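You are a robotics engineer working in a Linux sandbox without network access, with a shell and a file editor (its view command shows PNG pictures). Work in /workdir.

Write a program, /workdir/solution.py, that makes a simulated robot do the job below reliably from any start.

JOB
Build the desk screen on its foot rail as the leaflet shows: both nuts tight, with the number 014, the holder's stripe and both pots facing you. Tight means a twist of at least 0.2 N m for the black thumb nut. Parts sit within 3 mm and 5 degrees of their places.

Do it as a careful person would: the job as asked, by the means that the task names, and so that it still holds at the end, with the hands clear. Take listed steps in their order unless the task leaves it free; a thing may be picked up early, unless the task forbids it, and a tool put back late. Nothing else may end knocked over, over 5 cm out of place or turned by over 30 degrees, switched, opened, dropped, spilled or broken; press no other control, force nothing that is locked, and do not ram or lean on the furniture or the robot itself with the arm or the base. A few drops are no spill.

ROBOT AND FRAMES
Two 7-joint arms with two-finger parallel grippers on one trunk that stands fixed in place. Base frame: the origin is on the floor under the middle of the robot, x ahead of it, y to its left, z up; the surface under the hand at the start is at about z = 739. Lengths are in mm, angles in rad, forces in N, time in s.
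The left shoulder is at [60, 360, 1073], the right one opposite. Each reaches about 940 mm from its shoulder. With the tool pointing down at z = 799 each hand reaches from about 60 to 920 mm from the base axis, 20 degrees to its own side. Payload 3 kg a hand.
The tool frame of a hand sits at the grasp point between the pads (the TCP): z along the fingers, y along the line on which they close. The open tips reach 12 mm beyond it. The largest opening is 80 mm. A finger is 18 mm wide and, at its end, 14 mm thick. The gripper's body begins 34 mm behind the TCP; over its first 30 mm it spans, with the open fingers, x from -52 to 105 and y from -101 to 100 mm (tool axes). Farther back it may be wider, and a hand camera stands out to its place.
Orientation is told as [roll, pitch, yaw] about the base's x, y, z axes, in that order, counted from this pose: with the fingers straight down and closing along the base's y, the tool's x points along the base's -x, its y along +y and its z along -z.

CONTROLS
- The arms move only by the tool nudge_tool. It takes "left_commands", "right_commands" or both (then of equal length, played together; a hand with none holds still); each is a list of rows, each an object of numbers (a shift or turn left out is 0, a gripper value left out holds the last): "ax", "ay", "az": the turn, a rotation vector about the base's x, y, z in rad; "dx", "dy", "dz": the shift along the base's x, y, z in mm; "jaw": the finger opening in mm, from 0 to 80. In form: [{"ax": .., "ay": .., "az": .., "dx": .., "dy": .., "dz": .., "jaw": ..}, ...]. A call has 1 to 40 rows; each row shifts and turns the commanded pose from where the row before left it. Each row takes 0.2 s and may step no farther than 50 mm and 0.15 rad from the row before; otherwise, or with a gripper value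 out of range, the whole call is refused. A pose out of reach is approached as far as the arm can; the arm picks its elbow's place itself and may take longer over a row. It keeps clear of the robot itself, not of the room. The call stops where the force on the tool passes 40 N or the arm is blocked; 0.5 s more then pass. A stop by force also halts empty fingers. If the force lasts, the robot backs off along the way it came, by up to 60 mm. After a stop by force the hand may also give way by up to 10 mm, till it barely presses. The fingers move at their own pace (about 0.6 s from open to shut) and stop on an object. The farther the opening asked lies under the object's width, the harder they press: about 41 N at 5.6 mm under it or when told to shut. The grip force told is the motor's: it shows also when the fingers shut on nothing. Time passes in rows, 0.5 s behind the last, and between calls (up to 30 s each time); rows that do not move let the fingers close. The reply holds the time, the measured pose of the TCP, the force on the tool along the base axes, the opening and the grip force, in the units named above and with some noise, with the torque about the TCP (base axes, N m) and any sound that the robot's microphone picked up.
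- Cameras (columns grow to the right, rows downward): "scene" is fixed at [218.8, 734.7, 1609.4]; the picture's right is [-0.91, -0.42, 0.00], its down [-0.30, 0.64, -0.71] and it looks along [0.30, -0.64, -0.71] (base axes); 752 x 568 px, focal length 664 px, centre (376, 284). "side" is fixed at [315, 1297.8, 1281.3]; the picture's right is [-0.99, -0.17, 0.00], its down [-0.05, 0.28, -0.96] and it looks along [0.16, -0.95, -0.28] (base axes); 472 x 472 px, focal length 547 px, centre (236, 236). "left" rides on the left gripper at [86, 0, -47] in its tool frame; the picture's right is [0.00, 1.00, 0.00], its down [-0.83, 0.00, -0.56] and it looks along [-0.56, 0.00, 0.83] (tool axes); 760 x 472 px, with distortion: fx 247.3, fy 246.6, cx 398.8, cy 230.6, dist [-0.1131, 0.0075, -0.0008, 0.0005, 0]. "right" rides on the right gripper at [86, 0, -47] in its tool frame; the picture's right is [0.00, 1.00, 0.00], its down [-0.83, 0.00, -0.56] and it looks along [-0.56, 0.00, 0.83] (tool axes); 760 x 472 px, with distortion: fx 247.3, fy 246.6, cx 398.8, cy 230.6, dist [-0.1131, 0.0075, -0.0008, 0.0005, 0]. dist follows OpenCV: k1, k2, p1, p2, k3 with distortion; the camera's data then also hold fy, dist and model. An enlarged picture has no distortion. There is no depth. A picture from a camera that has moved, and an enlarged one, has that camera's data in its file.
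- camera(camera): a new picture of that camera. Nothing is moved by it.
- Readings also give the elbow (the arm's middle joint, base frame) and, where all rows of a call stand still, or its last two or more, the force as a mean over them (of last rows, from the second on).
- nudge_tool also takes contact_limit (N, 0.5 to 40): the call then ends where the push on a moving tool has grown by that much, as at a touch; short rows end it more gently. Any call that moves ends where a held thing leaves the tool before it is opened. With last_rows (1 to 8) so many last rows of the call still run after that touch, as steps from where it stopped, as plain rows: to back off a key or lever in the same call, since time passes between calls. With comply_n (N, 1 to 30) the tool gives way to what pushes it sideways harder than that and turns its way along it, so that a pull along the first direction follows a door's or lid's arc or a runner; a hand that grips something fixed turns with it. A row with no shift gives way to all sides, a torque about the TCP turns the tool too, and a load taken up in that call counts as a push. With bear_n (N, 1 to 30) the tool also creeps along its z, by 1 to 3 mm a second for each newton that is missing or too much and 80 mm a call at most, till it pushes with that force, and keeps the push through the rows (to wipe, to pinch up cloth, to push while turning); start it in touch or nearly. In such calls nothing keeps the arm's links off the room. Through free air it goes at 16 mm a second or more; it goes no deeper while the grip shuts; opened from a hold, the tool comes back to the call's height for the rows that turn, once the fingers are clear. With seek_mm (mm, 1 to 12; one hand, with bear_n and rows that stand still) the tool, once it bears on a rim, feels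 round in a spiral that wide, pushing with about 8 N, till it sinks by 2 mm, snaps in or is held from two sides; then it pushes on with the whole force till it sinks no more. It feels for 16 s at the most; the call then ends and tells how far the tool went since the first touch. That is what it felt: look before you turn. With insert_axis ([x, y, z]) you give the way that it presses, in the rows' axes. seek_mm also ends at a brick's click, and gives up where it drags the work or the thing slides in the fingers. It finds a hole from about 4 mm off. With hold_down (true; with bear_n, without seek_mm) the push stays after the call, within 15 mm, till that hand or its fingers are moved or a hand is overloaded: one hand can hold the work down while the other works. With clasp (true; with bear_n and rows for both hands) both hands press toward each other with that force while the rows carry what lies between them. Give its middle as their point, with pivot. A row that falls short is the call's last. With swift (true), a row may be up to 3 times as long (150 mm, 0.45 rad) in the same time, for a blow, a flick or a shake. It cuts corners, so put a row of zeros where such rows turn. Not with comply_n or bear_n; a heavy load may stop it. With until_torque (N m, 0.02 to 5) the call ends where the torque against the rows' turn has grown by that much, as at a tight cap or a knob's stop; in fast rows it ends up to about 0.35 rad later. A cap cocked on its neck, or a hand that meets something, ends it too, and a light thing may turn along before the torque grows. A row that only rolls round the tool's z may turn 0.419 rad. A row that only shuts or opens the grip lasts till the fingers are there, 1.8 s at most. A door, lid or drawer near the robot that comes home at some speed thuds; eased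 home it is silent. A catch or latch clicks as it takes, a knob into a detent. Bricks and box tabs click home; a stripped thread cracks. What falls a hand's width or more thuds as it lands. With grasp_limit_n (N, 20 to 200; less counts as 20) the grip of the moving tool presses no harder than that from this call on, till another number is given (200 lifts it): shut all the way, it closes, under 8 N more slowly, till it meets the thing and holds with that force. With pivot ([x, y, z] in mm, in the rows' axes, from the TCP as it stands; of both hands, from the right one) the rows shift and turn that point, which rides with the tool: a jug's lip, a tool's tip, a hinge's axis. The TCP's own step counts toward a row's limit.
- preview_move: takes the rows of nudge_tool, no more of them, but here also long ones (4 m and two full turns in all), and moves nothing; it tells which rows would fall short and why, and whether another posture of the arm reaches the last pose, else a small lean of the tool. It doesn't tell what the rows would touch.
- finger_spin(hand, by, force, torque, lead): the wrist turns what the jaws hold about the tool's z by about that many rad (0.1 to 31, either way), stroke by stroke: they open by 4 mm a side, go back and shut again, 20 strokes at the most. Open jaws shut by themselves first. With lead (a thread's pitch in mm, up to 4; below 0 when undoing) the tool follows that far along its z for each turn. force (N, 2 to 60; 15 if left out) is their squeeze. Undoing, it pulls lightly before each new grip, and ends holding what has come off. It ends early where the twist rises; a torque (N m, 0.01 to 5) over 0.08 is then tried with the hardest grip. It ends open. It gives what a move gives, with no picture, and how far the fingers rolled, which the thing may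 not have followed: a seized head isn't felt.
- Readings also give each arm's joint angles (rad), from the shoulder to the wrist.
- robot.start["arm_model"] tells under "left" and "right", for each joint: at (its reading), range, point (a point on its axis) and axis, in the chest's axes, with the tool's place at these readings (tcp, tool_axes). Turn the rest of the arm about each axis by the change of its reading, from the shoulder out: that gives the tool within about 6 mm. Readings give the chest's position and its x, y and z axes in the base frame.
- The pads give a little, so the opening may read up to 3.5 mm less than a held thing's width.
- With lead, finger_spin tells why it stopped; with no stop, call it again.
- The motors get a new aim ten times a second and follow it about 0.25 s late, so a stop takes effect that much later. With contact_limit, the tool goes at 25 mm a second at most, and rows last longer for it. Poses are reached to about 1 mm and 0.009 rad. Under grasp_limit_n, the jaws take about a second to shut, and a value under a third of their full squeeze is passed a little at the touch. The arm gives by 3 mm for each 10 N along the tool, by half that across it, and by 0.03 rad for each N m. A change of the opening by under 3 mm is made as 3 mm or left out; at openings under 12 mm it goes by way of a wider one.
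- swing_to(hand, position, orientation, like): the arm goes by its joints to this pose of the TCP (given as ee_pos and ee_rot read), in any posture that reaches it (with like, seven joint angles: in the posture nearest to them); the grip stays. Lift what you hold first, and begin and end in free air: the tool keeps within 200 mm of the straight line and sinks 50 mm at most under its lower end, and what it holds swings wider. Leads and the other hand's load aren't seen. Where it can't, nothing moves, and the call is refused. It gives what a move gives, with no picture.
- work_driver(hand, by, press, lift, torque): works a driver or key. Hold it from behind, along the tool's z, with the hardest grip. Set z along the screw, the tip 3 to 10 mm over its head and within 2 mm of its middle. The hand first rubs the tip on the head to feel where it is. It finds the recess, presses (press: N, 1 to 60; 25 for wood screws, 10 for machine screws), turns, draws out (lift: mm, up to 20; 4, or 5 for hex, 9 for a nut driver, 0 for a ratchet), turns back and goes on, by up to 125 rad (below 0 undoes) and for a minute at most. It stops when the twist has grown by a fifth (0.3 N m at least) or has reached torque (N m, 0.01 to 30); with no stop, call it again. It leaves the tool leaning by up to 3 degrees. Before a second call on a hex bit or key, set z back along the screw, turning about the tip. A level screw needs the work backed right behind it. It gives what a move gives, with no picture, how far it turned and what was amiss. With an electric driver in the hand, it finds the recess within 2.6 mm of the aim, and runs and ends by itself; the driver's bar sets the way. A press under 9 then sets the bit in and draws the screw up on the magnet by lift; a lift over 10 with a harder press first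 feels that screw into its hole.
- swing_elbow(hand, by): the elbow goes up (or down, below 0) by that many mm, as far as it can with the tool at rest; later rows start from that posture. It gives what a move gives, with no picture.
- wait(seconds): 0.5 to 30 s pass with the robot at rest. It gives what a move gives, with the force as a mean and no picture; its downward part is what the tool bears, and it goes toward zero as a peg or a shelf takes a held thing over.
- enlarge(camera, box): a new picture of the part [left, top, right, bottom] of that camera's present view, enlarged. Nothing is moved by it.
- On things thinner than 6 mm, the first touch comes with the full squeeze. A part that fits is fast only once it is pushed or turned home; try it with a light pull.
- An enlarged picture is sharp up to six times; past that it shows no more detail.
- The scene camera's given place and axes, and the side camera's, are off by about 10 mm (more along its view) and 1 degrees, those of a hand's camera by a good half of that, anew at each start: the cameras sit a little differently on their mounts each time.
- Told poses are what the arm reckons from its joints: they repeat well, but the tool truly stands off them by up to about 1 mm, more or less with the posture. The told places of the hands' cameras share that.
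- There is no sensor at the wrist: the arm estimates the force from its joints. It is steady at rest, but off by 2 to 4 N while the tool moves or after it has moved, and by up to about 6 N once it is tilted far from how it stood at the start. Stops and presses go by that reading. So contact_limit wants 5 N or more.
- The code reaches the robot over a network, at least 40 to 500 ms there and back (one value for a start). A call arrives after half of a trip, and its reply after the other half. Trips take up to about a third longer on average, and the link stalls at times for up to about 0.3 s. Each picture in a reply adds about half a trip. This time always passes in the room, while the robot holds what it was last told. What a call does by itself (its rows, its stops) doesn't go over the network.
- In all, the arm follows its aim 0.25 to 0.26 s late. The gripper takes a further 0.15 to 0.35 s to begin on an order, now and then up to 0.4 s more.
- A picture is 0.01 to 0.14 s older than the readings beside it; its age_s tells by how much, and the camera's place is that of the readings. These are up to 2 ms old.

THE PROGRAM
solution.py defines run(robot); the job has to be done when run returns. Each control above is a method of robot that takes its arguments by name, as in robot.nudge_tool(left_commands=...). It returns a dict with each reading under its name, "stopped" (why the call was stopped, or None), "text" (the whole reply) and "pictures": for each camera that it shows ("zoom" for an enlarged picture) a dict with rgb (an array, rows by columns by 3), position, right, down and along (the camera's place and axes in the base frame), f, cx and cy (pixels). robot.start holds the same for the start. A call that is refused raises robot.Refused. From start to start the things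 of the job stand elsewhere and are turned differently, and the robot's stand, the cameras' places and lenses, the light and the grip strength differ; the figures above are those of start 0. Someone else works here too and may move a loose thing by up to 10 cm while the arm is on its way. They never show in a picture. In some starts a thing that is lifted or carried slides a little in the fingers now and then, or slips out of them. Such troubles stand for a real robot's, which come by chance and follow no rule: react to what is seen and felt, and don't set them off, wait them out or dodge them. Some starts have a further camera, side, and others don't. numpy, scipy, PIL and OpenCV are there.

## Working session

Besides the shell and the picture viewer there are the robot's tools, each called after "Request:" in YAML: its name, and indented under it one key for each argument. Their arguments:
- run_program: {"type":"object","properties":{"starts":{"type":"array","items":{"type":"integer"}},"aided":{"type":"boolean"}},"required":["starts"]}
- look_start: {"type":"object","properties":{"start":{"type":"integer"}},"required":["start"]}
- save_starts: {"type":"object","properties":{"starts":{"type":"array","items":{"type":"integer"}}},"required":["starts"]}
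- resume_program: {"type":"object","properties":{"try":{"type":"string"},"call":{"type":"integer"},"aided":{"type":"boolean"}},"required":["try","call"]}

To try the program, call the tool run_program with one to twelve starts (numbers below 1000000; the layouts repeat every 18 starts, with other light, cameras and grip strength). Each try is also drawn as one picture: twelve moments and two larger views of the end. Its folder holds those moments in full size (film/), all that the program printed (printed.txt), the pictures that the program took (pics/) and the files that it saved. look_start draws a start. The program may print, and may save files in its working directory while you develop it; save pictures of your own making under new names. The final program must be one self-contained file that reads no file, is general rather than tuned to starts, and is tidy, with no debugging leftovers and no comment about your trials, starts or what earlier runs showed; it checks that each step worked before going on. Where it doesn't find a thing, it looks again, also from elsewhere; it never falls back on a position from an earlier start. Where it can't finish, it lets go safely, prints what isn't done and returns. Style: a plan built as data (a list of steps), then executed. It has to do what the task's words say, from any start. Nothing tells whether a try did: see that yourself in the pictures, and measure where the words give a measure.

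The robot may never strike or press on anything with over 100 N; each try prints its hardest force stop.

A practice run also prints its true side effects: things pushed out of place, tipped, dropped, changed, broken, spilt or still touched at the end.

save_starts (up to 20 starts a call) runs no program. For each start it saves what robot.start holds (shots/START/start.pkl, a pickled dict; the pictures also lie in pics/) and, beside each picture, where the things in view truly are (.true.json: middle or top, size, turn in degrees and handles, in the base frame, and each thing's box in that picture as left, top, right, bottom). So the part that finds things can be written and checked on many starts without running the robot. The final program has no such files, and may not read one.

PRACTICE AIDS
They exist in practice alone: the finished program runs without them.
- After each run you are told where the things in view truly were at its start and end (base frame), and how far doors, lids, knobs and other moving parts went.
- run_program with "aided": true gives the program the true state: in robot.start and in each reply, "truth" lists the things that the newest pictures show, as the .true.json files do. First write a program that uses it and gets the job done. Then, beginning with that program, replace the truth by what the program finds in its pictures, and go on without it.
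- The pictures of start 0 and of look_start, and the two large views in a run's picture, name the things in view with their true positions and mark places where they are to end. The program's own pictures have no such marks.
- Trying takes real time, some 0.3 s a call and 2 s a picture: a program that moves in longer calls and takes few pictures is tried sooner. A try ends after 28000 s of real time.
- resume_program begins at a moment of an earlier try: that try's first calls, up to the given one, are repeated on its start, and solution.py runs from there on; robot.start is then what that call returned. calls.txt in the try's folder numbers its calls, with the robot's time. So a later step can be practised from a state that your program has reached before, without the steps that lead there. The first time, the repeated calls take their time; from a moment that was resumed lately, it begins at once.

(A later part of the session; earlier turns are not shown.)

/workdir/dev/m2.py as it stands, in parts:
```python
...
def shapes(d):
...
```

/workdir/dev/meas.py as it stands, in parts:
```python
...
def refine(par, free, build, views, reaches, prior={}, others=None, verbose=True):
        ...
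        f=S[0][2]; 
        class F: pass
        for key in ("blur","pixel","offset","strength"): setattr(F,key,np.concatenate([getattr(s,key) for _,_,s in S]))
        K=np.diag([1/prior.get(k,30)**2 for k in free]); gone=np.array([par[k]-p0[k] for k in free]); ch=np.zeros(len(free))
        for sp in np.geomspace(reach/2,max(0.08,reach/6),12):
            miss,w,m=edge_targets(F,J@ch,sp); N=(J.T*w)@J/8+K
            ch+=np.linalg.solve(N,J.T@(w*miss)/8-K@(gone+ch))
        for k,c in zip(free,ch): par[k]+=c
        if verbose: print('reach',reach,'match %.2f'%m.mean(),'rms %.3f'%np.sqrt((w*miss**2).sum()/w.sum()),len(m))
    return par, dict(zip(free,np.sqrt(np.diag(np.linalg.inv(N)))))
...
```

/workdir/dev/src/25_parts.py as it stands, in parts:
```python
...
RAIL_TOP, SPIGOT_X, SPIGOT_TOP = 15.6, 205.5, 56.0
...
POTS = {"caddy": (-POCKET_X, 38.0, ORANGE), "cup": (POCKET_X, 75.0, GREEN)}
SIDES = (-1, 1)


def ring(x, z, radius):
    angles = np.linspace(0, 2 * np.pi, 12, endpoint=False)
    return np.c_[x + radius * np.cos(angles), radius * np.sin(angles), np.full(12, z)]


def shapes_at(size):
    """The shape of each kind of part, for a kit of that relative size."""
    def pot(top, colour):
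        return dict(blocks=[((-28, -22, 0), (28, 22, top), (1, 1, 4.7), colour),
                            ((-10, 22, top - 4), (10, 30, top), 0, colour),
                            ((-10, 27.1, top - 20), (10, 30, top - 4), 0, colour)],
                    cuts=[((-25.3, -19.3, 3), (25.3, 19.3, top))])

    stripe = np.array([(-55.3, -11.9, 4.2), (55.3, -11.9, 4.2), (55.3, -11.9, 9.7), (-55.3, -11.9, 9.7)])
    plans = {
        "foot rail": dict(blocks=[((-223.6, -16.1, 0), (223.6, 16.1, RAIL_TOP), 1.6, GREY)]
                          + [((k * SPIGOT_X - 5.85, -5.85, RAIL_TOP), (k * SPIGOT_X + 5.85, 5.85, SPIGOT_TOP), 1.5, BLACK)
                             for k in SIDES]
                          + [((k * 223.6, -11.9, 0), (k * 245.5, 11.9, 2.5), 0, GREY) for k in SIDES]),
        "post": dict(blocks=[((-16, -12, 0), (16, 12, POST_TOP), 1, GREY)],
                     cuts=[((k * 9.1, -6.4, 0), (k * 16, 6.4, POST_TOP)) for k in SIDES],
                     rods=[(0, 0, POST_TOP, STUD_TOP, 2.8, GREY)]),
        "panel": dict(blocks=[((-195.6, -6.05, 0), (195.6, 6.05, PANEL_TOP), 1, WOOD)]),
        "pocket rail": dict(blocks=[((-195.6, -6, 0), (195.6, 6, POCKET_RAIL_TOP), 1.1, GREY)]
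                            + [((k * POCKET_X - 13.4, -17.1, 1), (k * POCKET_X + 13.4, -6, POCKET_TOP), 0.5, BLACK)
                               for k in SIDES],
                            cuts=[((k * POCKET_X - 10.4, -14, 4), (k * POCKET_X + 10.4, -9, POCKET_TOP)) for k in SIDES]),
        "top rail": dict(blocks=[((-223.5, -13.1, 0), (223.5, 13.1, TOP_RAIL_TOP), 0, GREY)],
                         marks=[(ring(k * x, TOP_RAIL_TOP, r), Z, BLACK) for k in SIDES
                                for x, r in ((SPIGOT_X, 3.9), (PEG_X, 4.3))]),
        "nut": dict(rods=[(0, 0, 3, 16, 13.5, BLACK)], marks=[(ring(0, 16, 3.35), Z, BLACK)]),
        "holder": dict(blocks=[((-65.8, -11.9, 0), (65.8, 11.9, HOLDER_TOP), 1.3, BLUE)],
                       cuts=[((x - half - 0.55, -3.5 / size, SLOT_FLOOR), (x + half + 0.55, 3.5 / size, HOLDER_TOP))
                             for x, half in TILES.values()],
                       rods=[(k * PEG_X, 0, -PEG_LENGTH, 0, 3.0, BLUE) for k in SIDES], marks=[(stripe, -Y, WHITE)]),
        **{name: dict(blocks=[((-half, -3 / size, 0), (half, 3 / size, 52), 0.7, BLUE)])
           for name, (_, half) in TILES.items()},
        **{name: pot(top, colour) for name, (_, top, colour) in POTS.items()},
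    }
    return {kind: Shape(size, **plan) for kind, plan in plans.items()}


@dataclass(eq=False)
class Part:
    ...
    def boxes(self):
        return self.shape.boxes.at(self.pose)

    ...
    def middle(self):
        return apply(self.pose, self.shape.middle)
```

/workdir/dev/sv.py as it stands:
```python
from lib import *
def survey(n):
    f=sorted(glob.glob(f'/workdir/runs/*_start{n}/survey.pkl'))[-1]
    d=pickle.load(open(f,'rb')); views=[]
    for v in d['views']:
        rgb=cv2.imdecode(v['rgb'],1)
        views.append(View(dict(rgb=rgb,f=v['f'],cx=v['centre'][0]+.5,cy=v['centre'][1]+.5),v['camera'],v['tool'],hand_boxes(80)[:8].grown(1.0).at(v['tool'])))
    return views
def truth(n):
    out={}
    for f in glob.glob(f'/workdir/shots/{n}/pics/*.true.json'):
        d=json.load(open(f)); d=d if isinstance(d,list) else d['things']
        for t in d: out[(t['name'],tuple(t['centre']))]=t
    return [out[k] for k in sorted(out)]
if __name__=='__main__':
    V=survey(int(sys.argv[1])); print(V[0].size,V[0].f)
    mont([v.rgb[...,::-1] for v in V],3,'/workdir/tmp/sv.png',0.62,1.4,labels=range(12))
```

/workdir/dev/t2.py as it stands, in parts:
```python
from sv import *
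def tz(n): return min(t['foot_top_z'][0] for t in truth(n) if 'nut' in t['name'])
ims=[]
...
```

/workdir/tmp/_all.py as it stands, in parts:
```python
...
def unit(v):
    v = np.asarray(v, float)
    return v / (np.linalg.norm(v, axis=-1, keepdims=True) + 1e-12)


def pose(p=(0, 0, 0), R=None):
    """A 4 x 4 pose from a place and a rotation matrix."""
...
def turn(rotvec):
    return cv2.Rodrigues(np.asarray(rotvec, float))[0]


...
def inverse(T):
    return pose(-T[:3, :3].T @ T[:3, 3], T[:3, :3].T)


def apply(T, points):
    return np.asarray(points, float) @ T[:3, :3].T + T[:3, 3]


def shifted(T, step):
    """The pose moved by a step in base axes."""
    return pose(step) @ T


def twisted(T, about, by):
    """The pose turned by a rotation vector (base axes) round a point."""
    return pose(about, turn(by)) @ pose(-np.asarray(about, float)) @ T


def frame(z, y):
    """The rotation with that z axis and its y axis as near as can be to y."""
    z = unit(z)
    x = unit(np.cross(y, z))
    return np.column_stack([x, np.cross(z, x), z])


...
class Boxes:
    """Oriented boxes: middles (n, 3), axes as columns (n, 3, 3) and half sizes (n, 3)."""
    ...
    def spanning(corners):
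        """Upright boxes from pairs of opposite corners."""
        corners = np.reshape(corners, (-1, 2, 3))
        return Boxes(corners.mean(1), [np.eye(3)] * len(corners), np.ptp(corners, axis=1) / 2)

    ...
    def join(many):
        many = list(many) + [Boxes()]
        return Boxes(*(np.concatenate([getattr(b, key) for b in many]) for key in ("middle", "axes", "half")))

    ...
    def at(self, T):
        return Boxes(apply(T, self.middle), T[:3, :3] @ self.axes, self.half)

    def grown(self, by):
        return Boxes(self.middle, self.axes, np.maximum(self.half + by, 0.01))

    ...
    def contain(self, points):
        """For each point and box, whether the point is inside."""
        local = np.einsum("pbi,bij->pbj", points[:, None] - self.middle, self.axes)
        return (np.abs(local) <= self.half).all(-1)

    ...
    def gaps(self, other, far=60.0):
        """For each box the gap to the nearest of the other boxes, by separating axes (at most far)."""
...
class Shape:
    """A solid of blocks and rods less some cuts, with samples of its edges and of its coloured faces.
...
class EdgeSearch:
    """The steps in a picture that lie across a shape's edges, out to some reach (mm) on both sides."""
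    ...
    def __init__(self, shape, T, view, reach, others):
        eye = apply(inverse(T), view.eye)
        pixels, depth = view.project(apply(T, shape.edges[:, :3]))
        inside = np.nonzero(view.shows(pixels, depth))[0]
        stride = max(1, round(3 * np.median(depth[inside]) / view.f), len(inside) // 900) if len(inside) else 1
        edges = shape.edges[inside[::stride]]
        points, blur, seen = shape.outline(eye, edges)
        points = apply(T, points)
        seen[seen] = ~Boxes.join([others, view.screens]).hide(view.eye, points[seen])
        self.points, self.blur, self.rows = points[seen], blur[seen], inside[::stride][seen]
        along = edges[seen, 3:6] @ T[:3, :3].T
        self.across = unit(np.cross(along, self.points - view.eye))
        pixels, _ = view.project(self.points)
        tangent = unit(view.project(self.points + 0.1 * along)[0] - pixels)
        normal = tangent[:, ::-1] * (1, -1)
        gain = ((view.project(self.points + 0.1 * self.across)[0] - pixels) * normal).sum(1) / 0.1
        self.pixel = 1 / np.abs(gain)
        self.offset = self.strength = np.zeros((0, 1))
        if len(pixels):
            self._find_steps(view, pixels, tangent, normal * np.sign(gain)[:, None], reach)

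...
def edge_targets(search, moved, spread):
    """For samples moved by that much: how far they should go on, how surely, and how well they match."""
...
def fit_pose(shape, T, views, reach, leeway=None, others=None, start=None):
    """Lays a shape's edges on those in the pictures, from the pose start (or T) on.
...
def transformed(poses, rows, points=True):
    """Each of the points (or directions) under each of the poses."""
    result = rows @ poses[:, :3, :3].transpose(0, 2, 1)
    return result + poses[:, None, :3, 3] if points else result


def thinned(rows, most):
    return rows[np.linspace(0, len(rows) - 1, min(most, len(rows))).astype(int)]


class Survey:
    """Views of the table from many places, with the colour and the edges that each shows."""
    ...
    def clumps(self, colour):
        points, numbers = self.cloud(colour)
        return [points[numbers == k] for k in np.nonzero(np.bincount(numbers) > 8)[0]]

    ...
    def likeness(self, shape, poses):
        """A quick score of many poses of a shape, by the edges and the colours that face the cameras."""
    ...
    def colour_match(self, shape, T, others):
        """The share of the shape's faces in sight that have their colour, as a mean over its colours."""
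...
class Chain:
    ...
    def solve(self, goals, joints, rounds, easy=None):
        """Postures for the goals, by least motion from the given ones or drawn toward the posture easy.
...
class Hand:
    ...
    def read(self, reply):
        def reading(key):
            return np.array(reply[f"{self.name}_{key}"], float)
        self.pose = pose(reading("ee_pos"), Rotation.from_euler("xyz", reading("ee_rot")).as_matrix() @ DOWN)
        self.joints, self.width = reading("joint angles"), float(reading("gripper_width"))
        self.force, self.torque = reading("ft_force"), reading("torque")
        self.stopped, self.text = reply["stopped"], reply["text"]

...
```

View /workdir/tmp/a.png

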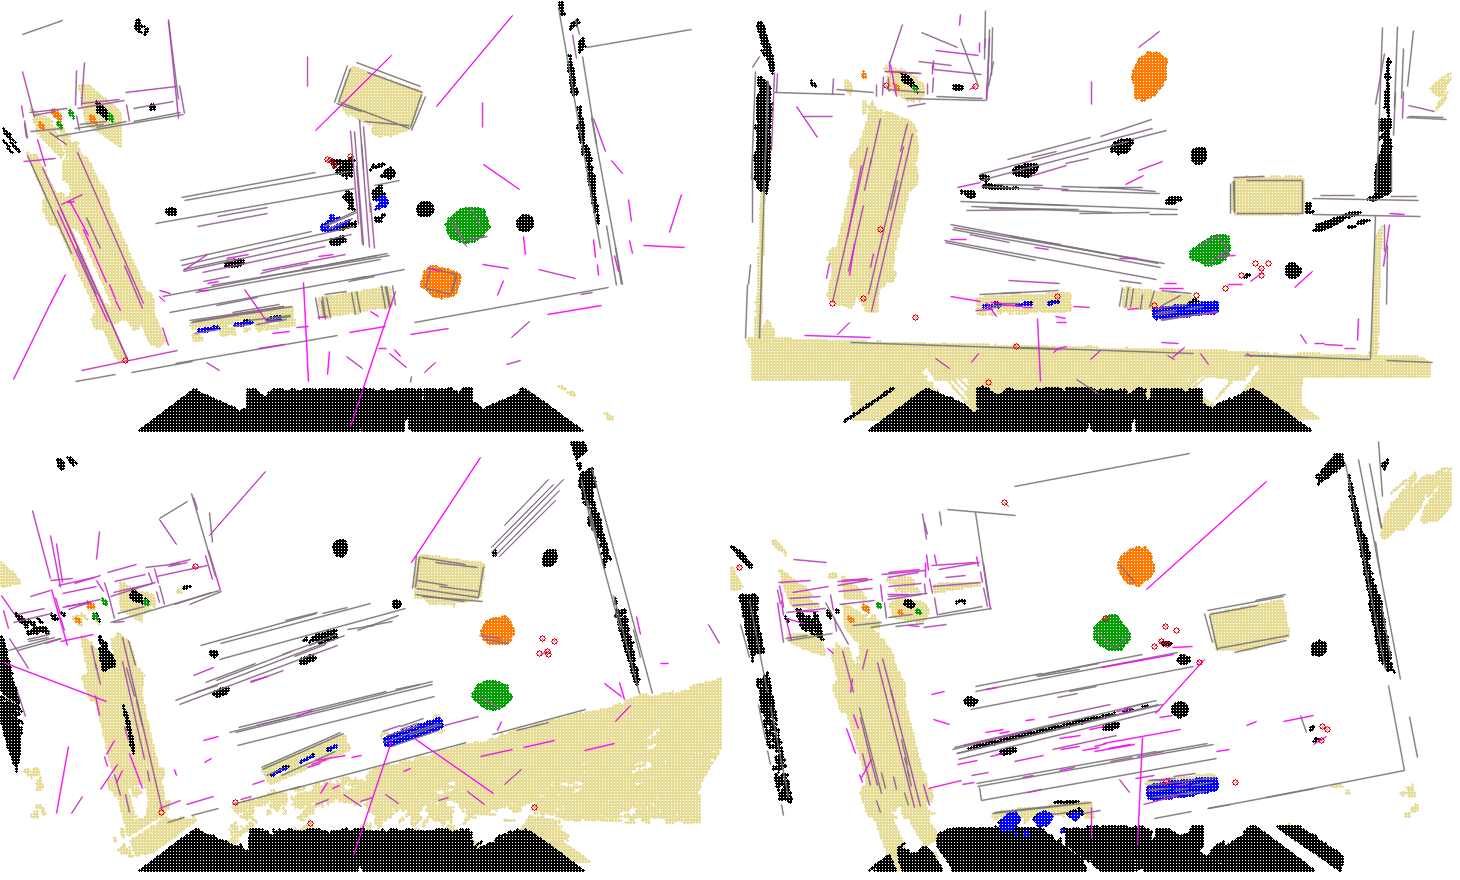

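```bash
cd /workdir/dev; python3 - <<'P'
f='src/25_parts.py'; s=open(f).read()
s=s.replace('''        **{name: pot(top, colour) for name, (_, top, colour) in POTS.items()},
''','''        **{name: pot(top, colour) for name, (_, top, colour) in POTS.items()},
        "post board": dict(blocks=[((-70, -35, 0), (70, 35, 12), 1, WOOD)]
                           + [((k * 35 - 5.5, -5.5, 12), (k * 35 + 5.5, 5.5, 30), 1, WOOD) for k in SIDES]),
        "tile stand": dict(blocks=[((-95, -18, 0), (95, 18, 15), 1, WOOD)]),
        "holder rest": dict(blocks=[((-70, -20, 0), (70, 20, 16), 1, WOOD)]),
''')
s=s.replace('''SIDES = (-1, 1)
''','''SIDES = (-1, 1)
STANDS = ("post board", "tile stand", "holder rest")
LONG = ("panel", "top rail", "pocket rail", "post")
FACES = (Z, Y, -Y, -Z, X, -X)
RESTS = {"post": (Z, X, Y), "panel": (Z, Y), "pocket rail": (Z, -Z, -Y), "top rail": (Z, Y), "nut": (Z, X),
         "post board": (Z,), "tile stand": (Z,), "holder rest": (Z, Y)}  # what can be up, if not any of the faces
''')
s+='''

def lowest(shape, T):
    return shape.boxes.at(T).corners()[..., 2].min()


def resting(shape, up, yaw, place, level):
    """The pose of a shape that lies on a level surface, with that axis up and its middle over the place."""
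    T = pose((*place[:2], 0), turn(yaw * Z) @ frame(up, np.roll(up, -1)).T) @ pose(-shape.middle)
    return shifted(T, (level - lowest(shape, T)) * Z)


def levelled(shape, T, most):
    """The pose with its most upright axis set upright, if that moves no part of the shape by more than most."""
    axis = T[:3, np.abs(T[2, :3]).argmax()]
    level = twisted(T, apply(T, shape.middle), np.cross(axis * np.sign(axis[2]), Z))
    corners = shape.hull.corners()[0]
    return level if np.abs(apply(level, corners) - apply(T, corners)).max() < most else None


def on_table(shape, T, table, most=2.5):
    """The pose set flat on the table, if it nearly is so."""
    level = levelled(shape, T, most)
    if level is not None and abs(lowest(shape, level) - table) < most:
        return shifted(level, (table - lowest(shape, level)) * Z)


def leeway_about(T, axis, across, along, about, tip):
    """Leeway in a pose's own axes, from that across, along and about an axis of the base frame, and tipping it."""
    share = (axis @ T[:3, :3]) ** 2
    return np.r_[share / along ** 2 + (1 - share) / across ** 2, share / about ** 2 + (1 - share) / tip ** 2] ** -0.5
'''
open(f,'w').write(s)
P
cat > src/37_find.py <<'P'
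class Finder:
    """Searches a survey for the poses of known shapes."""

    def __init__(self, survey):
        self.survey, self.random = survey, np.random.default_rng(0)

    def _seeds_by_colour(self, kind, shape, taken):
        seeds, rests = [], RESTS.get(kind, FACES)
        turns = np.array([resting(shape, up, yaw, (0, 0), self.survey.table)
                          for up in (Z, Z, *rests) for yaw in np.arange(0, 2 * np.pi, 0.13)])
        for points in self.survey.clumps(int(shape.faces[0, 6])):
            points = points[~taken.grown(3).contain(points).any(1)] if len(points) < 2e4 else thinned(points, 20000)
            if len(points) > 8:
                count = int(np.clip(len(points), 150, 3000 if kind in STANDS else 900)) // (6 if kind == "nut" else 1)
                poses = turns[self.random.integers(len(turns), size=count)]
                places = self.random.choice(points, count)
                places[::3] = points.mean(0) + 0.2 * (places[::3] - points.mean(0))
                poses[:, :2, 3] += places[:, :2]
                poses[::2, 2, 3] += self.random.uniform(0, 0 if kind in STANDS else 10, len(poses[::2]))
                seeds += list(poses)
        return seeds

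    def _seeds_by_lines(self, shape):
        seeds, half = [], shape.boxes.half[0]
        axes = np.roll(np.eye(3), -half.argmax() - 1, 0)
        for ends in self.survey.lines[np.linalg.norm(np.diff(self.survey.lines, axis=1)[:, 0], axis=1) > 65]:
            way = unit(ends[1] - ends[0])
            upright = abs(way[2]) > 0.99
            ways = [Z] if upright else [k * unit(way * (1, 1, abs(way[2]) > 0.04)) for k in SIDES]
            for way, roll in itertools.product(ways, np.arange(4) * np.pi / 2 if not upright else np.arange(0, np.pi, 0.26)):
                R = frame(way, X if upright else Z) @ turn(roll * Z) @ axes
                for a, b, c in itertools.product(SIDES, repeat=3):
                    end = ends[np.argmax(c * ends @ way)]
                    seeds.append(pose(end, R) @ pose(-shape.middle - (a, b, c) @ axes * half))
        seeds = np.reshape(seeds, (-1, 4, 4))
        height = transformed(seeds, shape.boxes[:1].corners()[0])[..., 2].min(1) - self.survey.table
        lowered = seeds.copy()
        lowered[:, 2, 3] -= height
        standing = np.abs(seeds[:, 2, half.argmax()]) > 0.99
        return [*lowered[standing | (np.abs(height) < 8)], *seeds[(height > 4) & (height < 40)]]

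    def _climb(self, shape, seeds, taken, keep=6, stretch=0.0):
        """The likeliest few poses, each at the top of its own rise in likeness."""
        poses = np.reshape(seeds, (-1, 4, 4))
        poses = poses[~taken.grown(2).contain(transformed(poses, shape.middle[None])[:, 0]).any(1)]
        if not len(poses):
            return []
        scores = np.concatenate([self.survey.likeness(shape, some) for some in np.array_split(poses, len(poses) // 500 + 1)])
        reach = np.linalg.norm(shape.boxes.half[0])
        for count, step in ((48, 5.0), (24, 3.5), (16, 2.5), (10, 1.5), (keep, 1.0)):
            parents = []
            for T in poses[np.argsort(-scores)[:12 * count]]:
                if len(parents) < count and all(np.abs(T - other)[:3, :3].max() > 0.4 or
                                                np.abs(T - other)[:3, 3].max() > 1.5 * step for other in parents):
                    parents.append(T)
            poses = np.repeat(parents, 24, 0)
            noise = self.random.normal(size=(len(poses), 7)) * step * (self.random.random((len(poses), 7)) < 0.6)
            noise[::24] = 0
            middles = transformed(poses, shape.middle[None])[:, 0] + noise[:, :3] * (1, 1, 0.3)
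            radius = np.linalg.norm(poses[:, :2, :3] * shape.boxes.half[0], axis=(1, 2))
            turns = Rotation.from_rotvec(np.c_[noise[:, 3:5] * 0.15 / reach, noise[:, 5] / radius]).as_matrix()
            poses[:, :3, :3] = turns @ poses[:, :3, :3] * (1 + stretch * noise[:, 6] / reach)[:, None, None]
            poses[:, :3, 3] = middles - poses[:, :3, :3] @ shape.middle
            scores = self.survey.likeness(shape, poses).reshape(-1, 24)
            poses, scores = poses[24 * np.arange(len(scores)) + scores.argmax(1)], scores.max(1)
        return poses

    def judge(self, shape, T, others, reach=4.0):
        """The pose fitted to the survey, and how well the survey bears it out (0 to 1)."""
        views, table = self.survey.views, self.survey.table
        fit = fit_pose(shape, T, views, reach, leeway_about(T, Z, 6, 2, 0.2, 0.05), others)
        flat = on_table(shape, fit.pose, table)
        if flat is not None:
            fit = fit_pose(shape, flat, views, 2.0, leeway_about(flat, Z, 4, 0.01, 0.1, 1e-4), others)
        merit = fit.support * self.survey.colour_match(shape, fit.pose, others) * fit.samples / (fit.samples + 25)
        return fit.pose, merit * (-5 < lowest(shape, fit.pose) - table < 45)

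    def find(self, kind, shape, known):
        """The best pose for one more thing of that kind beside the known parts, and its merit."""
        taken = Boxes.join(part.shape.opaque.at(part.pose) for part in known if part.kind not in STANDS or kind in STANDS)
        seeds = self._seeds_by_lines(shape) if kind in LONG else self._seeds_by_colour(kind, shape, taken)
        found = [self.judge(shape, T, taken) for T in self._climb(shape, seeds, taken)]
        found = [(T, merit) for T, merit in found if kind in STANDS or shape.opaque[:1].at(T).gaps(taken).min() > -4]
        return max(found, key=lambda item: item[1], default=(None, 0.0))

    def find_foot_rail(self):
        """The foot rail's pose, the kit's size and the merit, from the pairs of black clumps that could be its spigots."""
        tops = [points[points[:, 2] > points[:, 2].max() - 20].mean(0) for points in self.survey.clumps(BLACK)
                if len(points) < 4000]
        seeds = []
        for a, b in itertools.permutations(tops, 2):
            size = np.linalg.norm((b - a)[:2]) / (2 * SPIGOT_X)
            if 0.86 < size < 1.14 and b[1] < a[1]:
                R = size * frame(Z, np.cross(Z, b - a))
                seeds += [pose((*(a + b)[:2] / 2, self.survey.table + rise), R) for rise in range(-18, 19, 3)]
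        best = None, 1.0, 0.0
        for T in self._climb(shapes_at(1.0, "foot rail"), seeds, Boxes(), keep=3, stretch=1.0):
            size = np.linalg.norm(T[:3, 0])
            shape, T = shapes_at(size, "foot rail"), pose(T[:3, 3], frame(Z, T[:3, 1]))
            fit = fit_pose(shape, T, self.survey.views, 4.0, (6, 6, 6, 1e-4, 1e-4, 0.1))
            best = max(best, (fit.pose, size, fit.support * self.survey.colour_match(shape, fit.pose, Boxes())),
                       key=lambda item: item[2])
        return best

    def find_leaflets(self):
        """Boxes round the sloping boards that many lines lie in."""
        lines, boards = self.survey.lines, []
        for _ in range(2):
            best = np.zeros(len(lines), bool), None
            for a, b in lines:
                slope = unit(b - a) * np.sign(b[2] - a[2])
                if 0.75 < slope[2] < 0.95 and slope[0] > 0:
                    board = pose(a - slope * (a[2] - self.survey.table) / slope[2], frame(slope, -Z))
                    local = apply(inverse(board), lines)
                    square = np.abs(unit(local[:, 1] - local[:, 0])).max(1) > 0.997
                    inside = (np.abs(local[..., 1]) < 5).all(1) & (np.abs(local[..., 0]) < 460).all(1) & square
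                    best = max(best, (inside, board), key=lambda item: item[0].sum())
            inside, board = best
            if inside.sum() >= 7:
                across = apply(inverse(board), lines[inside])[..., 0]
                spare = max(0, 450 - np.ptp(across)) * np.array([board[1, 3] > 0, board[1, 3] <= 0]) + 10
                boards.append(Boxes.spanning([(across.min() - spare[0], -2, 0), (across.max() + spare[1], 30, 335)]).at(board))
                lines = lines[~inside]
        return Boxes.join(boards)
P
python3 - <<'P'
f='/workdir/dev/src/25_parts.py'; s=open(f).read()
s=s.replace('''def shapes_at(size):
    """The shape of each kind of part, for a kit of that relative size."""''','''def shape_of(kind, size):
    """The shape of a kind of part, for a kit of that relative size."""''').replace("    return {kind: Shape(size, **plan) for kind, plan in plans.items()}","    return Shape(size, **plans[kind])")
open(f,'w').write(s)
f='/workdir/dev/src/37_find.py'; s=open(f).read()
s=s.replace('shapes_at(1.0, "foot rail")','shape_of("foot rail", 1.0)').replace('shapes_at(size, "foot rail")','shape_of("foot rail", size)')
open(f,'w').write(s)
P
cat > det.py <<'P'
from sv import *
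NAMES={'post':'grooved post','panel':'cloth panel','pocket rail':'pocket rail','top rail':'top rail','nut':'black thumb nut','holder':'blue number holder','tile 0':'figure zero tile','tile 1':'figure one tile','tile 4':'figure four tile','cup':'green pen cup','caddy':'orange clip caddy'}
def compare(n,p):
    c=apply(p.pose,p.shape.hull.middle[0]); T=[t for t in truth(n) if t['name']==NAMES.get(p.kind,p.kind)]
    if not T: return None
    t=min(T,key=lambda t:np.linalg.norm(c-t['centre']))
    tilt=np.degrees(np.arccos(np.clip(p.pose[2,2],-1,1))); yaw=np.degrees(np.arctan2(p.pose[1,0],p.pose[0,0])); per=360 if p.kind in ('pocket rail','holder','cup','caddy') else 180
    dy=0 if p.kind=='nut' or abs(p.pose[2,0])>.9 else (yaw-t['yaw']+per/2)%per-per/2
    return np.linalg.norm(c-t['centre']),dy,tilt-t['tilt']
def run(n):
    t0=time.time(); V=survey(n); S=Survey(V,739.); F=Finder(S); T,size,m=F.find_foot_rail()
    tr=truth(n); s0=[t for t in tr if t['name']=='top rail'][0]['size'][0]/447; z0=min(t['foot_top_z'][0] for t in tr if 'nut' in t['name'])
    out='%d foot %.2f ds %.3f dz %.1f |'%(n,m,size-s0,T[2,3]-z0); S.table=T[2,3]
    known=[Part('foot','foot rail',shape_of('foot rail',size),T)]
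    for kind in ('panel','panel','cup','caddy','top rail','pocket rail','post','post','nut','nut','holder','tile 4','tile 0','tile 1')+STANDS:
        sh=shape_of(kind,size); T,m=F.find(kind,sh,known)
        if T is None: out+=' %s NONE'%kind; continue
        p=Part(kind,kind,sh,T); known.append(p); e=compare(n,p)
        out+=' %s %.2f'%(kind[:2]+kind[-1],m)
        if e and (e[0]>3.5 or abs(e[1])>5 or abs(e[2])>5): out+='[BAD %.0f %.0f %.0f]'%e
    L=F.find_leaflets(); print(out,'leaf',len(L),'t %.0f'%(time.time()-t0),flush=True)
    return V,known,L
if __name__=='__main__':
    for n in map(int,sys.argv[1:]): run(n)
P
export OMP_NUM_THREADS=1 OPENBLAS_NUM_THREADS=1; (python3 det.py 0 1 2 3 4 5 6 7 8 > ../tmp/d0.txt 2>&1 & python3 det.py 9 10 11 12 13 14 15 16 17 > ../tmp/d1.txt 2>&1; wait); cat ../tmp/d0.txt ../tmp/d1.txt
```

```text
0 foot 0.43 ds -0.003 dz -0.8 | pal 0.59 pal 0.61 cup 0.39 cay 0.30[BAD 7 -3 90] tol 0.40[BAD 2 -0 180] pol 0.40 post NONE post NONE nut 0.51 nut 0.44[BAD 4 0 0] hor 0.38 tile 4 NONE tile 0 NONE ti1 0.23[BAD 136 -2 0] pod 0.42 tid 0.33 hot 0.27[BAD 221 -2 -0] leaf 1 t 37
1 foot 0.50 ds -0.001 dz 0.3 | pal 0.62[BAD 0 -0 180] pal 0.70[BAD 0 -0 180] cup 0.39[BAD 7 0 180] cay 0.36 tol 0.48[BAD 1 -0 180] pol 0.45 pot 0.46 pot 0.44 nut 0.49 nut 0.47 hor 0.54 tile 4 NONE tile 0 NONE tile 1 NONE pod 0.52 tid 0.44[BAD 314 -73 0] hot 0.40 leaf 1 t 42
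2 foot 0.45 ds 0.001 dz 1.9 | pal 0.66[BAD 1 0 180] pal 0.62 cup 0.38 cay 0.35 tol 0.00 pol 0.38[BAD 3 -180 180] post NONE post NONE nut 0.42 nut 0.43 hor 0.41 tile 4 NONE tile 0 NONE tile 1 NONE pod 0.46 tid 0.33 hot 0.29 leaf 1 t 34
3 foot 0.53 ds -0.001 dz -2.6 | pal 0.65 pal 0.68[BAD 4 -0 179] cup 0.42 cay 0.41 tol 0.57[BAD 3 0 180] pol 0.51[BAD 3 -179 180] pot 0.51 post NONE nut 0.57 nut 0.56 holder NONE ti4 0.39 ti0 0.33[BAD 3 1 179] ti1 0.26 pod 0.43 tid 0.57 hot 0.22[BAD 205 -1 92] leaf 1 t 35
4 foot 0.53 ds -0.003 dz -1.8 | pal 0.55[BAD 2 -0 180] pal 0.58[BAD 2 -0 180] cup 0.37[BAD 9 -1 180] cay 0.43[BAD 2 177 175] tol 0.51[BAD 2 -0 180] pol 0.54 pot 0.25[BAD 483 3 89] post NONE nut 0.47 nut 0.45[BAD 1 0 8] hor 0.55 ti4 0.00[BAD 331 -84 89] ti0 0.00[BAD 255 -86 93] tile 1 NONE pod 0.46 tid 0.33 hot 0.32 leaf 1 t 40
5 foot 0.45 ds 0.004 dz -2.6 | pal 0.63[BAD 2 0 179] pal 0.61 cup 0.34 cay 0.38[BAD 2 -179 177] tol 0.57[BAD 2 0 180] pol 0.56[BAD 3 -180 180] pot 0.50[BAD 11 -0 0] pot 0.00[BAD 304 0 95] nut 0.48 nut 0.42 hor 0.38 ti4 0.43 ti0 0.41 tile 1 NONE pod 0.45 tid 0.48 hot 0.34[BAD 215 2 89] leaf 1 t 35
6 foot 0.55 ds 0.000 dz -0.7 | pal 0.42[BAD 14 0 180] pal 0.37 cup 0.40 cay 0.42 tol 0.56[BAD 1 -0 180] pol 0.53[BAD 2 180 180] pot 0.24[BAD 807 0 88] post NONE nut 0.53 nut 0.49 hor 0.49 tile 4 NONE tile 0 NONE ti1 0.04[BAD 352 -66 90] pod 0.49 tid 0.31 hot 0.34 leaf 1 t 36
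7 foot 0.50 ds 0.001 dz -1.6 | pal 0.61 pal 0.60[BAD 29 0 0] cup 0.30 cay 0.38 tol 0.38[BAD 3 -0 8] pol 0.41 post NONE post NONE nut 0.54 nut 0.51 hor 0.60 tile 4 NONE tile 0 NONE tile 1 NONE pod 0.38 tid 0.24 hot 0.29 leaf 1 t 37
8 foot 0.56 ds -0.002 dz -1.6 | pal 0.55[BAD 2 0 180] pal 0.60 cup 0.50 cay 0.33 tol 0.48[BAD 3 -0 173] pol 0.51 post NONE post NONE nut 0.57 nut 0.48 hor 0.52[BAD 3 180 0] tile 4 NONE tile 0 NONE ti1 0.13[BAD 192 69 92] pod 0.45 tid 0.22[BAD 23 0 1] hot 0.32[BAD 4 -0 2] leaf 1 t 33
9 foot 0.56 ds -0.002 dz -2.0 | pal 0.72 pal 0.71 cup 0.48 cay 0.37 tol 0.51[BAD 2 0 180] pol 0.54[BAD 2 -180 180] pot 0.63 pot 0.27[BAD 267 32 89] nut 0.63 nut 0.58 hor 0.60 tile 4 NONE tile 0 NONE tile 1 NONE pod 0.43 tid 0.30 hot 0.29 leaf 1 t 33
10 foot 0.57 ds 0.003 dz -4.0 | pal 0.53 pal 0.49[BAD 3 0 179] cup 0.31[BAD 5 0 0] cay 0.50[BAD 13 2 175] tol 0.56[BAD 4 1 180] pol 0.44[BAD 5 0 0] post NONE post NONE nut 0.49 nut 0.44 hor 0.54[BAD 2 -180 4] ti4 0.27[BAD 4 1 1] ti0 0.02[BAD 318 -78 92] tile 1 NONE pod 0.47 tid 0.38[BAD 4 -0 0] hot 0.30 leaf 1 t 38
11 foot 0.51 ds -0.008 dz -3.7 | pal 0.50 pal 0.56 cup 0.38[BAD 7 -2 178] cay 0.31 tol 0.52[BAD 4 -0 180] pol 0.47[BAD 4 -180 180] pot 0.50 pot 0.23[BAD 306 0 89] nut 0.48 nut 0.47 hor 0.58[BAD 4 -0 0] ti4 0.24[BAD 312 0 93] ti0 0.35[BAD 67 1 179] tile 1 NONE pod 0.43 tid 0.28 hot 0.00[BAD 10 0 4] leaf 1 t 34
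12 foot 0.51 ds 0.002 dz -1.4 | pal 0.65 panel NONE cup 0.43 cay 0.40 tol 0.53[BAD 1 -0 180] pol 0.50[BAD 2 180 180] pot 0.50 pot 0.33[BAD 374 68 90] nut 0.53 nut 0.53 hor 0.55[BAD 10 -0 180] tile 4 NONE tile 0 NONE ti1 0.00[BAD 160 79 90] pod 0.45 tid 0.44 hot 0.40 leaf 1 t 44
13 foot 0.61 ds -0.002 dz 0.2 | pal 0.66[BAD 1 -0 180] pal 0.39[BAD 1065 86 82] cup 0.38 cay 0.38 tol 0.54[BAD 2 -0 180] pol 0.58[BAD 1 180 180] pot 0.48 pot 0.24[BAD 338 0 90] nut 0.56 nut 0.51 hor 0.59[BAD 11 -179 170] ti4 0.30[BAD 2 1 179] ti0 0.41[BAD 4 2 8] ti1 0.00[BAD 237 -88 88] pod 0.45 tid 0.55 hot 0.37 leaf 1 t 38
14 foot 0.55 ds 0.001 dz -2.2 | pal 0.64 pal 0.29[BAD 959 81 88] cup 0.52 cay 0.46 tol 0.50 pol 0.50 pot 0.53 pot 0.57 nut 0.58 nut 0.56 hor 0.60 ti4 0.06[BAD 291 85 90] ti0 0.32[BAD 66 1 2] tile 1 NONE pod 0.53 tid 0.34 hot 0.38[BAD 250 4 88] leaf 1 t 36
15 foot 0.46 ds 0.003 dz -3.4 | pal 0.63[BAD 2 -0 180] pal 0.74[BAD 2 -0 180] cup 0.32[BAD 4 1 0] cay 0.31[BAD 5 -180 90] tol 0.39[BAD 4 0 180] pol 0.39[BAD 4 0 0] pot 0.51 post NONE nut 0.49 nut 0.47 hor 0.61 tile 4 NONE ti0 0.17[BAD 2 -1 7] tile 1 NONE pod 0.42[BAD 4 -0 0] tid 0.28[BAD 4 1 0] hot 0.36 leaf 1 t 38
16 foot 0.51 ds -0.004 dz -1.7 | pal 0.71 panel NONE cup 0.32 cay 0.34 tol 0.57[BAD 2 -0 180] pol 0.54 pot 0.49[BAD 4 0 0] pot 0.34[BAD 35 -90 -0] nut 0.42 nut 0.45 hor 0.43[BAD 2 0 92] tile 4 NONE tile 0 NONE tile 1 NONE pod 0.47 tid 0.41 hot 0.29[BAD 220 5 90] leaf 1 t 42
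17 foot 0.40 ds 0.000 dz 0.9 | pal 0.44 panel NONE cup 0.34 cay 0.24 tol 0.42[BAD 2 -1 175] pol 0.38 post NONE post NONE nut 0.44 nut 0.38 hor 0.40[BAD 8 179 178] tile 4 NONE tile 0 NONE ti1 0.09[BAD 125 83 89] pod 0.41 tid 0.29 hot 0.24[BAD 464 84 88] leaf 1 t 33
```

```bash
cd /workdir/dev; cat > t.py <<'P'
from det import *
def adjust(views,parts,groups,pv=None):
    G=max(groups)+1; nP=len(parts); N=2+3*G+3*nP+3*len(views); size=1.0
    tot=np.zeros(N)
    prior=np.r_[10,0.02,[0.01]*3*G,[5,5,.05]*nP,[pv or 1e-6]*3*len(views)]
    for reach in (5,3,2,2):
        rows=[];SS=[]
        for i,p in enumerate(parts):
            others=Boxes.join(q.shape.opaque.at(q.pose) for q in parts if q is not p); foot=np.r_[p.middle[:2],lowest(p.shape,p.pose)]
            for k,v in enumerate(views):
                s=EdgeSearch(p.shape,p.pose,v,reach,others)
                if not len(s.points): continue
                J=np.zeros((len(s.points),N)); a=s.across; r=s.points-foot
                J[:,0]=a[:,2]; J[:,1]=(a*r).sum(1); g=2+3*groups[k]
                J[:,g:g+3]=-np.cross(s.points-v.tool[:3,3],a)@v.tool[:3,:3]
                c=2+3*G+3*i; J[:,c:c+3]=np.c_[a[:,:2],np.cross(r,a)[:,2]]
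                c=2+3*G+3*nP+3*k; J[:,c:c+3]=-np.cross(s.points-v.tool[:3,3],a)@v.tool[:3,:3]
                rows.append(J); SS.append(s)
        J=np.concatenate(rows); f=SS[0]
        for key in ("blur","pixel","offset","strength"): setattr(f,key,np.concatenate([getattr(s,key) for s in SS]))
        ch=np.zeros(N)
        for sp in np.geomspace(reach/2,reach/6,8):
            miss,w,m=edge_targets(f,J@ch,sp); ch+=np.linalg.solve((J.T*w)@J/8+np.diag(prior**-2.),J.T@(w*miss)/8-(tot+ch)/prior**2)
        tot+=ch
        for i,p in enumerate(parts):
            c=2+3*G+3*i; low=lowest(p.shape,p.pose); mid=p.middle; p.size*=1+ch[1]; p.shape=shape_of(p.kind,p.size)
            T=pose(mid+(*ch[c:c+2],0),turn(ch[c+2]*Z)@p.pose[:3,:3])@pose(-p.shape.middle); p.pose=shifted(T,(low+ch[0]-lowest(p.shape,T))*Z)
        for k,v in enumerate(views):
            g=2+3*groups[k]; c=2+3*G+3*nP+3*k; v.camera=v.tool@pose(R=turn(ch[g:g+3]+ch[c:c+3]))@inverse(v.tool)@v.camera; v.eye=v.camera[:3,3]
    return tot,edge_targets(f,J@ch,0.3)[2].mean()
for n in map(int,sys.argv[1:]):
    V=survey(n); S=Survey(V,739.); F=Finder(S); T,size,m=F.find_foot_rail(); S.table=T[2,3]
    tr=truth(n); s0=[t for t in tr if t['name']=='top rail'][0]['size'][0]/447; z0=min(t['foot_top_z'][0] for t in tr if 'nut' in t['name'])
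    known=[Part('foot','foot rail',shape_of('foot rail',size),T)]
    for kind in ('top rail','pocket rail','nut','nut','post','post board'):
        sh=shape_of(kind,size); T,m=F.find(kind,sh,known)
        if m>0.38 and on_table(sh,T,S.table) is not None: known.append(Part(kind,kind,sh,T))
    for p in known: p.size=size
    for pv in (None,0.003):
        tot,m=adjust(V,known,[0,1]*6,pv); print(n,len(known),'match %.2f'%m,'dz %.1f ds %.4f'%(known[0].pose[2,3]-z0,known[0].size-s0),tot[2:8]*1000,[round(compare(n,p)[0],1) for p in known[1:] if compare(n,p)])
    print((tot[-36:].reshape(12,3)*1000).T.round(1))
P
export OMP_NUM_THREADS=1 OPENBLAS_NUM_THREADS=1; (python3 t.py 0 10 > ../tmp/d0.txt 2>&1 & python3 t.py 11 15 > ../tmp/d1.txt 2>&1; wait); cat ../tmp/d0.txt ../tmp/d1.txt | sed 's/np.float64//g'
```

```text
0 4 match 0.59 dz 0.4 ds -0.0011 [ 2.1  -6.78  2.41  2.17 -1.55 -2.81] [(1.5), (1.2), (2.7)]
0 4 match 0.61 dz 0.2 ds -0.0000 [ 0.62  4.32 -0.84 -0.74  2.11 -0.05] [(0.8), (0.2), (1.8)]
[[-1.4  0.9 -1.7  2.2 -1.4  1.4  0.9 -1.3  2.6 -1.8  1.  -1.5]
 [-2.   0.9 -0.9  0.6  0.5  0.5  0.6  0.4  1.1 -0.3  1.1 -1.9]
 [-0.4  0.6 -0.4  0.3 -0.6 -0.1  0.9  0.8  0.3 -0.6  0.1 -0.9]]
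10 4 match 0.61 dz -0.7 ds 0.0001 [ 1.72 -3.65  3.21  0.16 -1.61 -1.57] [(1.2), (1.2)]
10 4 match 0.62 dz -1.1 ds 0.0003 [-0.41  0.51  0.59 -1.27  0.34  0.71] [(1.6), (1.5)]
[[-0.5  0.5 -0.8 -0.3 -0.7 -0.6  0.3  0.1  0.3  0.4  1.4 -0.2]
 [ 0.5  1.8  0.5  1.6 -0.4  0.6  0.3 -1.5  0.  -1.4 -0.8 -1.1]
 [ 0.2  0.1 -0.3 -0.1 -0.5 -0.7  0.2  0.7  0.4  0.3 -0.  -0.1]]
11 3 match 0.58 dz -0.2 ds 0.0009 [-1.07 -3.13 -0.47 -1.87 -2.5  -0.82] [(1.4), (1.0)]
11 3 match 0.59 dz 0.4 ds -0.0002 [ 0.52 -1.04 -0.21 -0.43  0.13  0.52] [(1.1), (1.0)]
[[-0.3  0.3  0.1 -0.6  0.9  0.7  0.1  0.8 -0.  -0.4 -0.7 -0.8]
 [ 0.6 -0.5  1.3 -0.6  0.5 -0.7 -1.4  0.1 -0.6  1.1 -0.6  0.6]
 [-0.8 -0.8 -0.1 -0.1  0.3 -0.9 -0.1  0.8  0.6  0.1  0.1  1. ]]
15 4 match 0.66 dz 0.2 ds 0.0000 [ 2.46 -6.15  0.23  1.89 -3.05 -0.9 ] [(0.8), (0.9), (0.8)]
15 4 match 0.66 dz 0.4 ds -0.0002 [-0.7   0.11  1.18 -0.89  0.06  1.06] [(0.8), (0.5), (0.2)]
[[-1.   0.2 -0.8 -1.1  0.2  0.1 -0.1  0.7 -0.  -0.2  1.6  0.2]
 [-0.5  1.4 -1.   1.6 -1.2  0.2  0.3  0.2  1.2 -1.4  1.2 -2. ]
 [-0.2  0.6  0.4  0.1  0.1  0.1 -0.5 -0.1  0.4 -0.2 -0.1 -0.4]]
```

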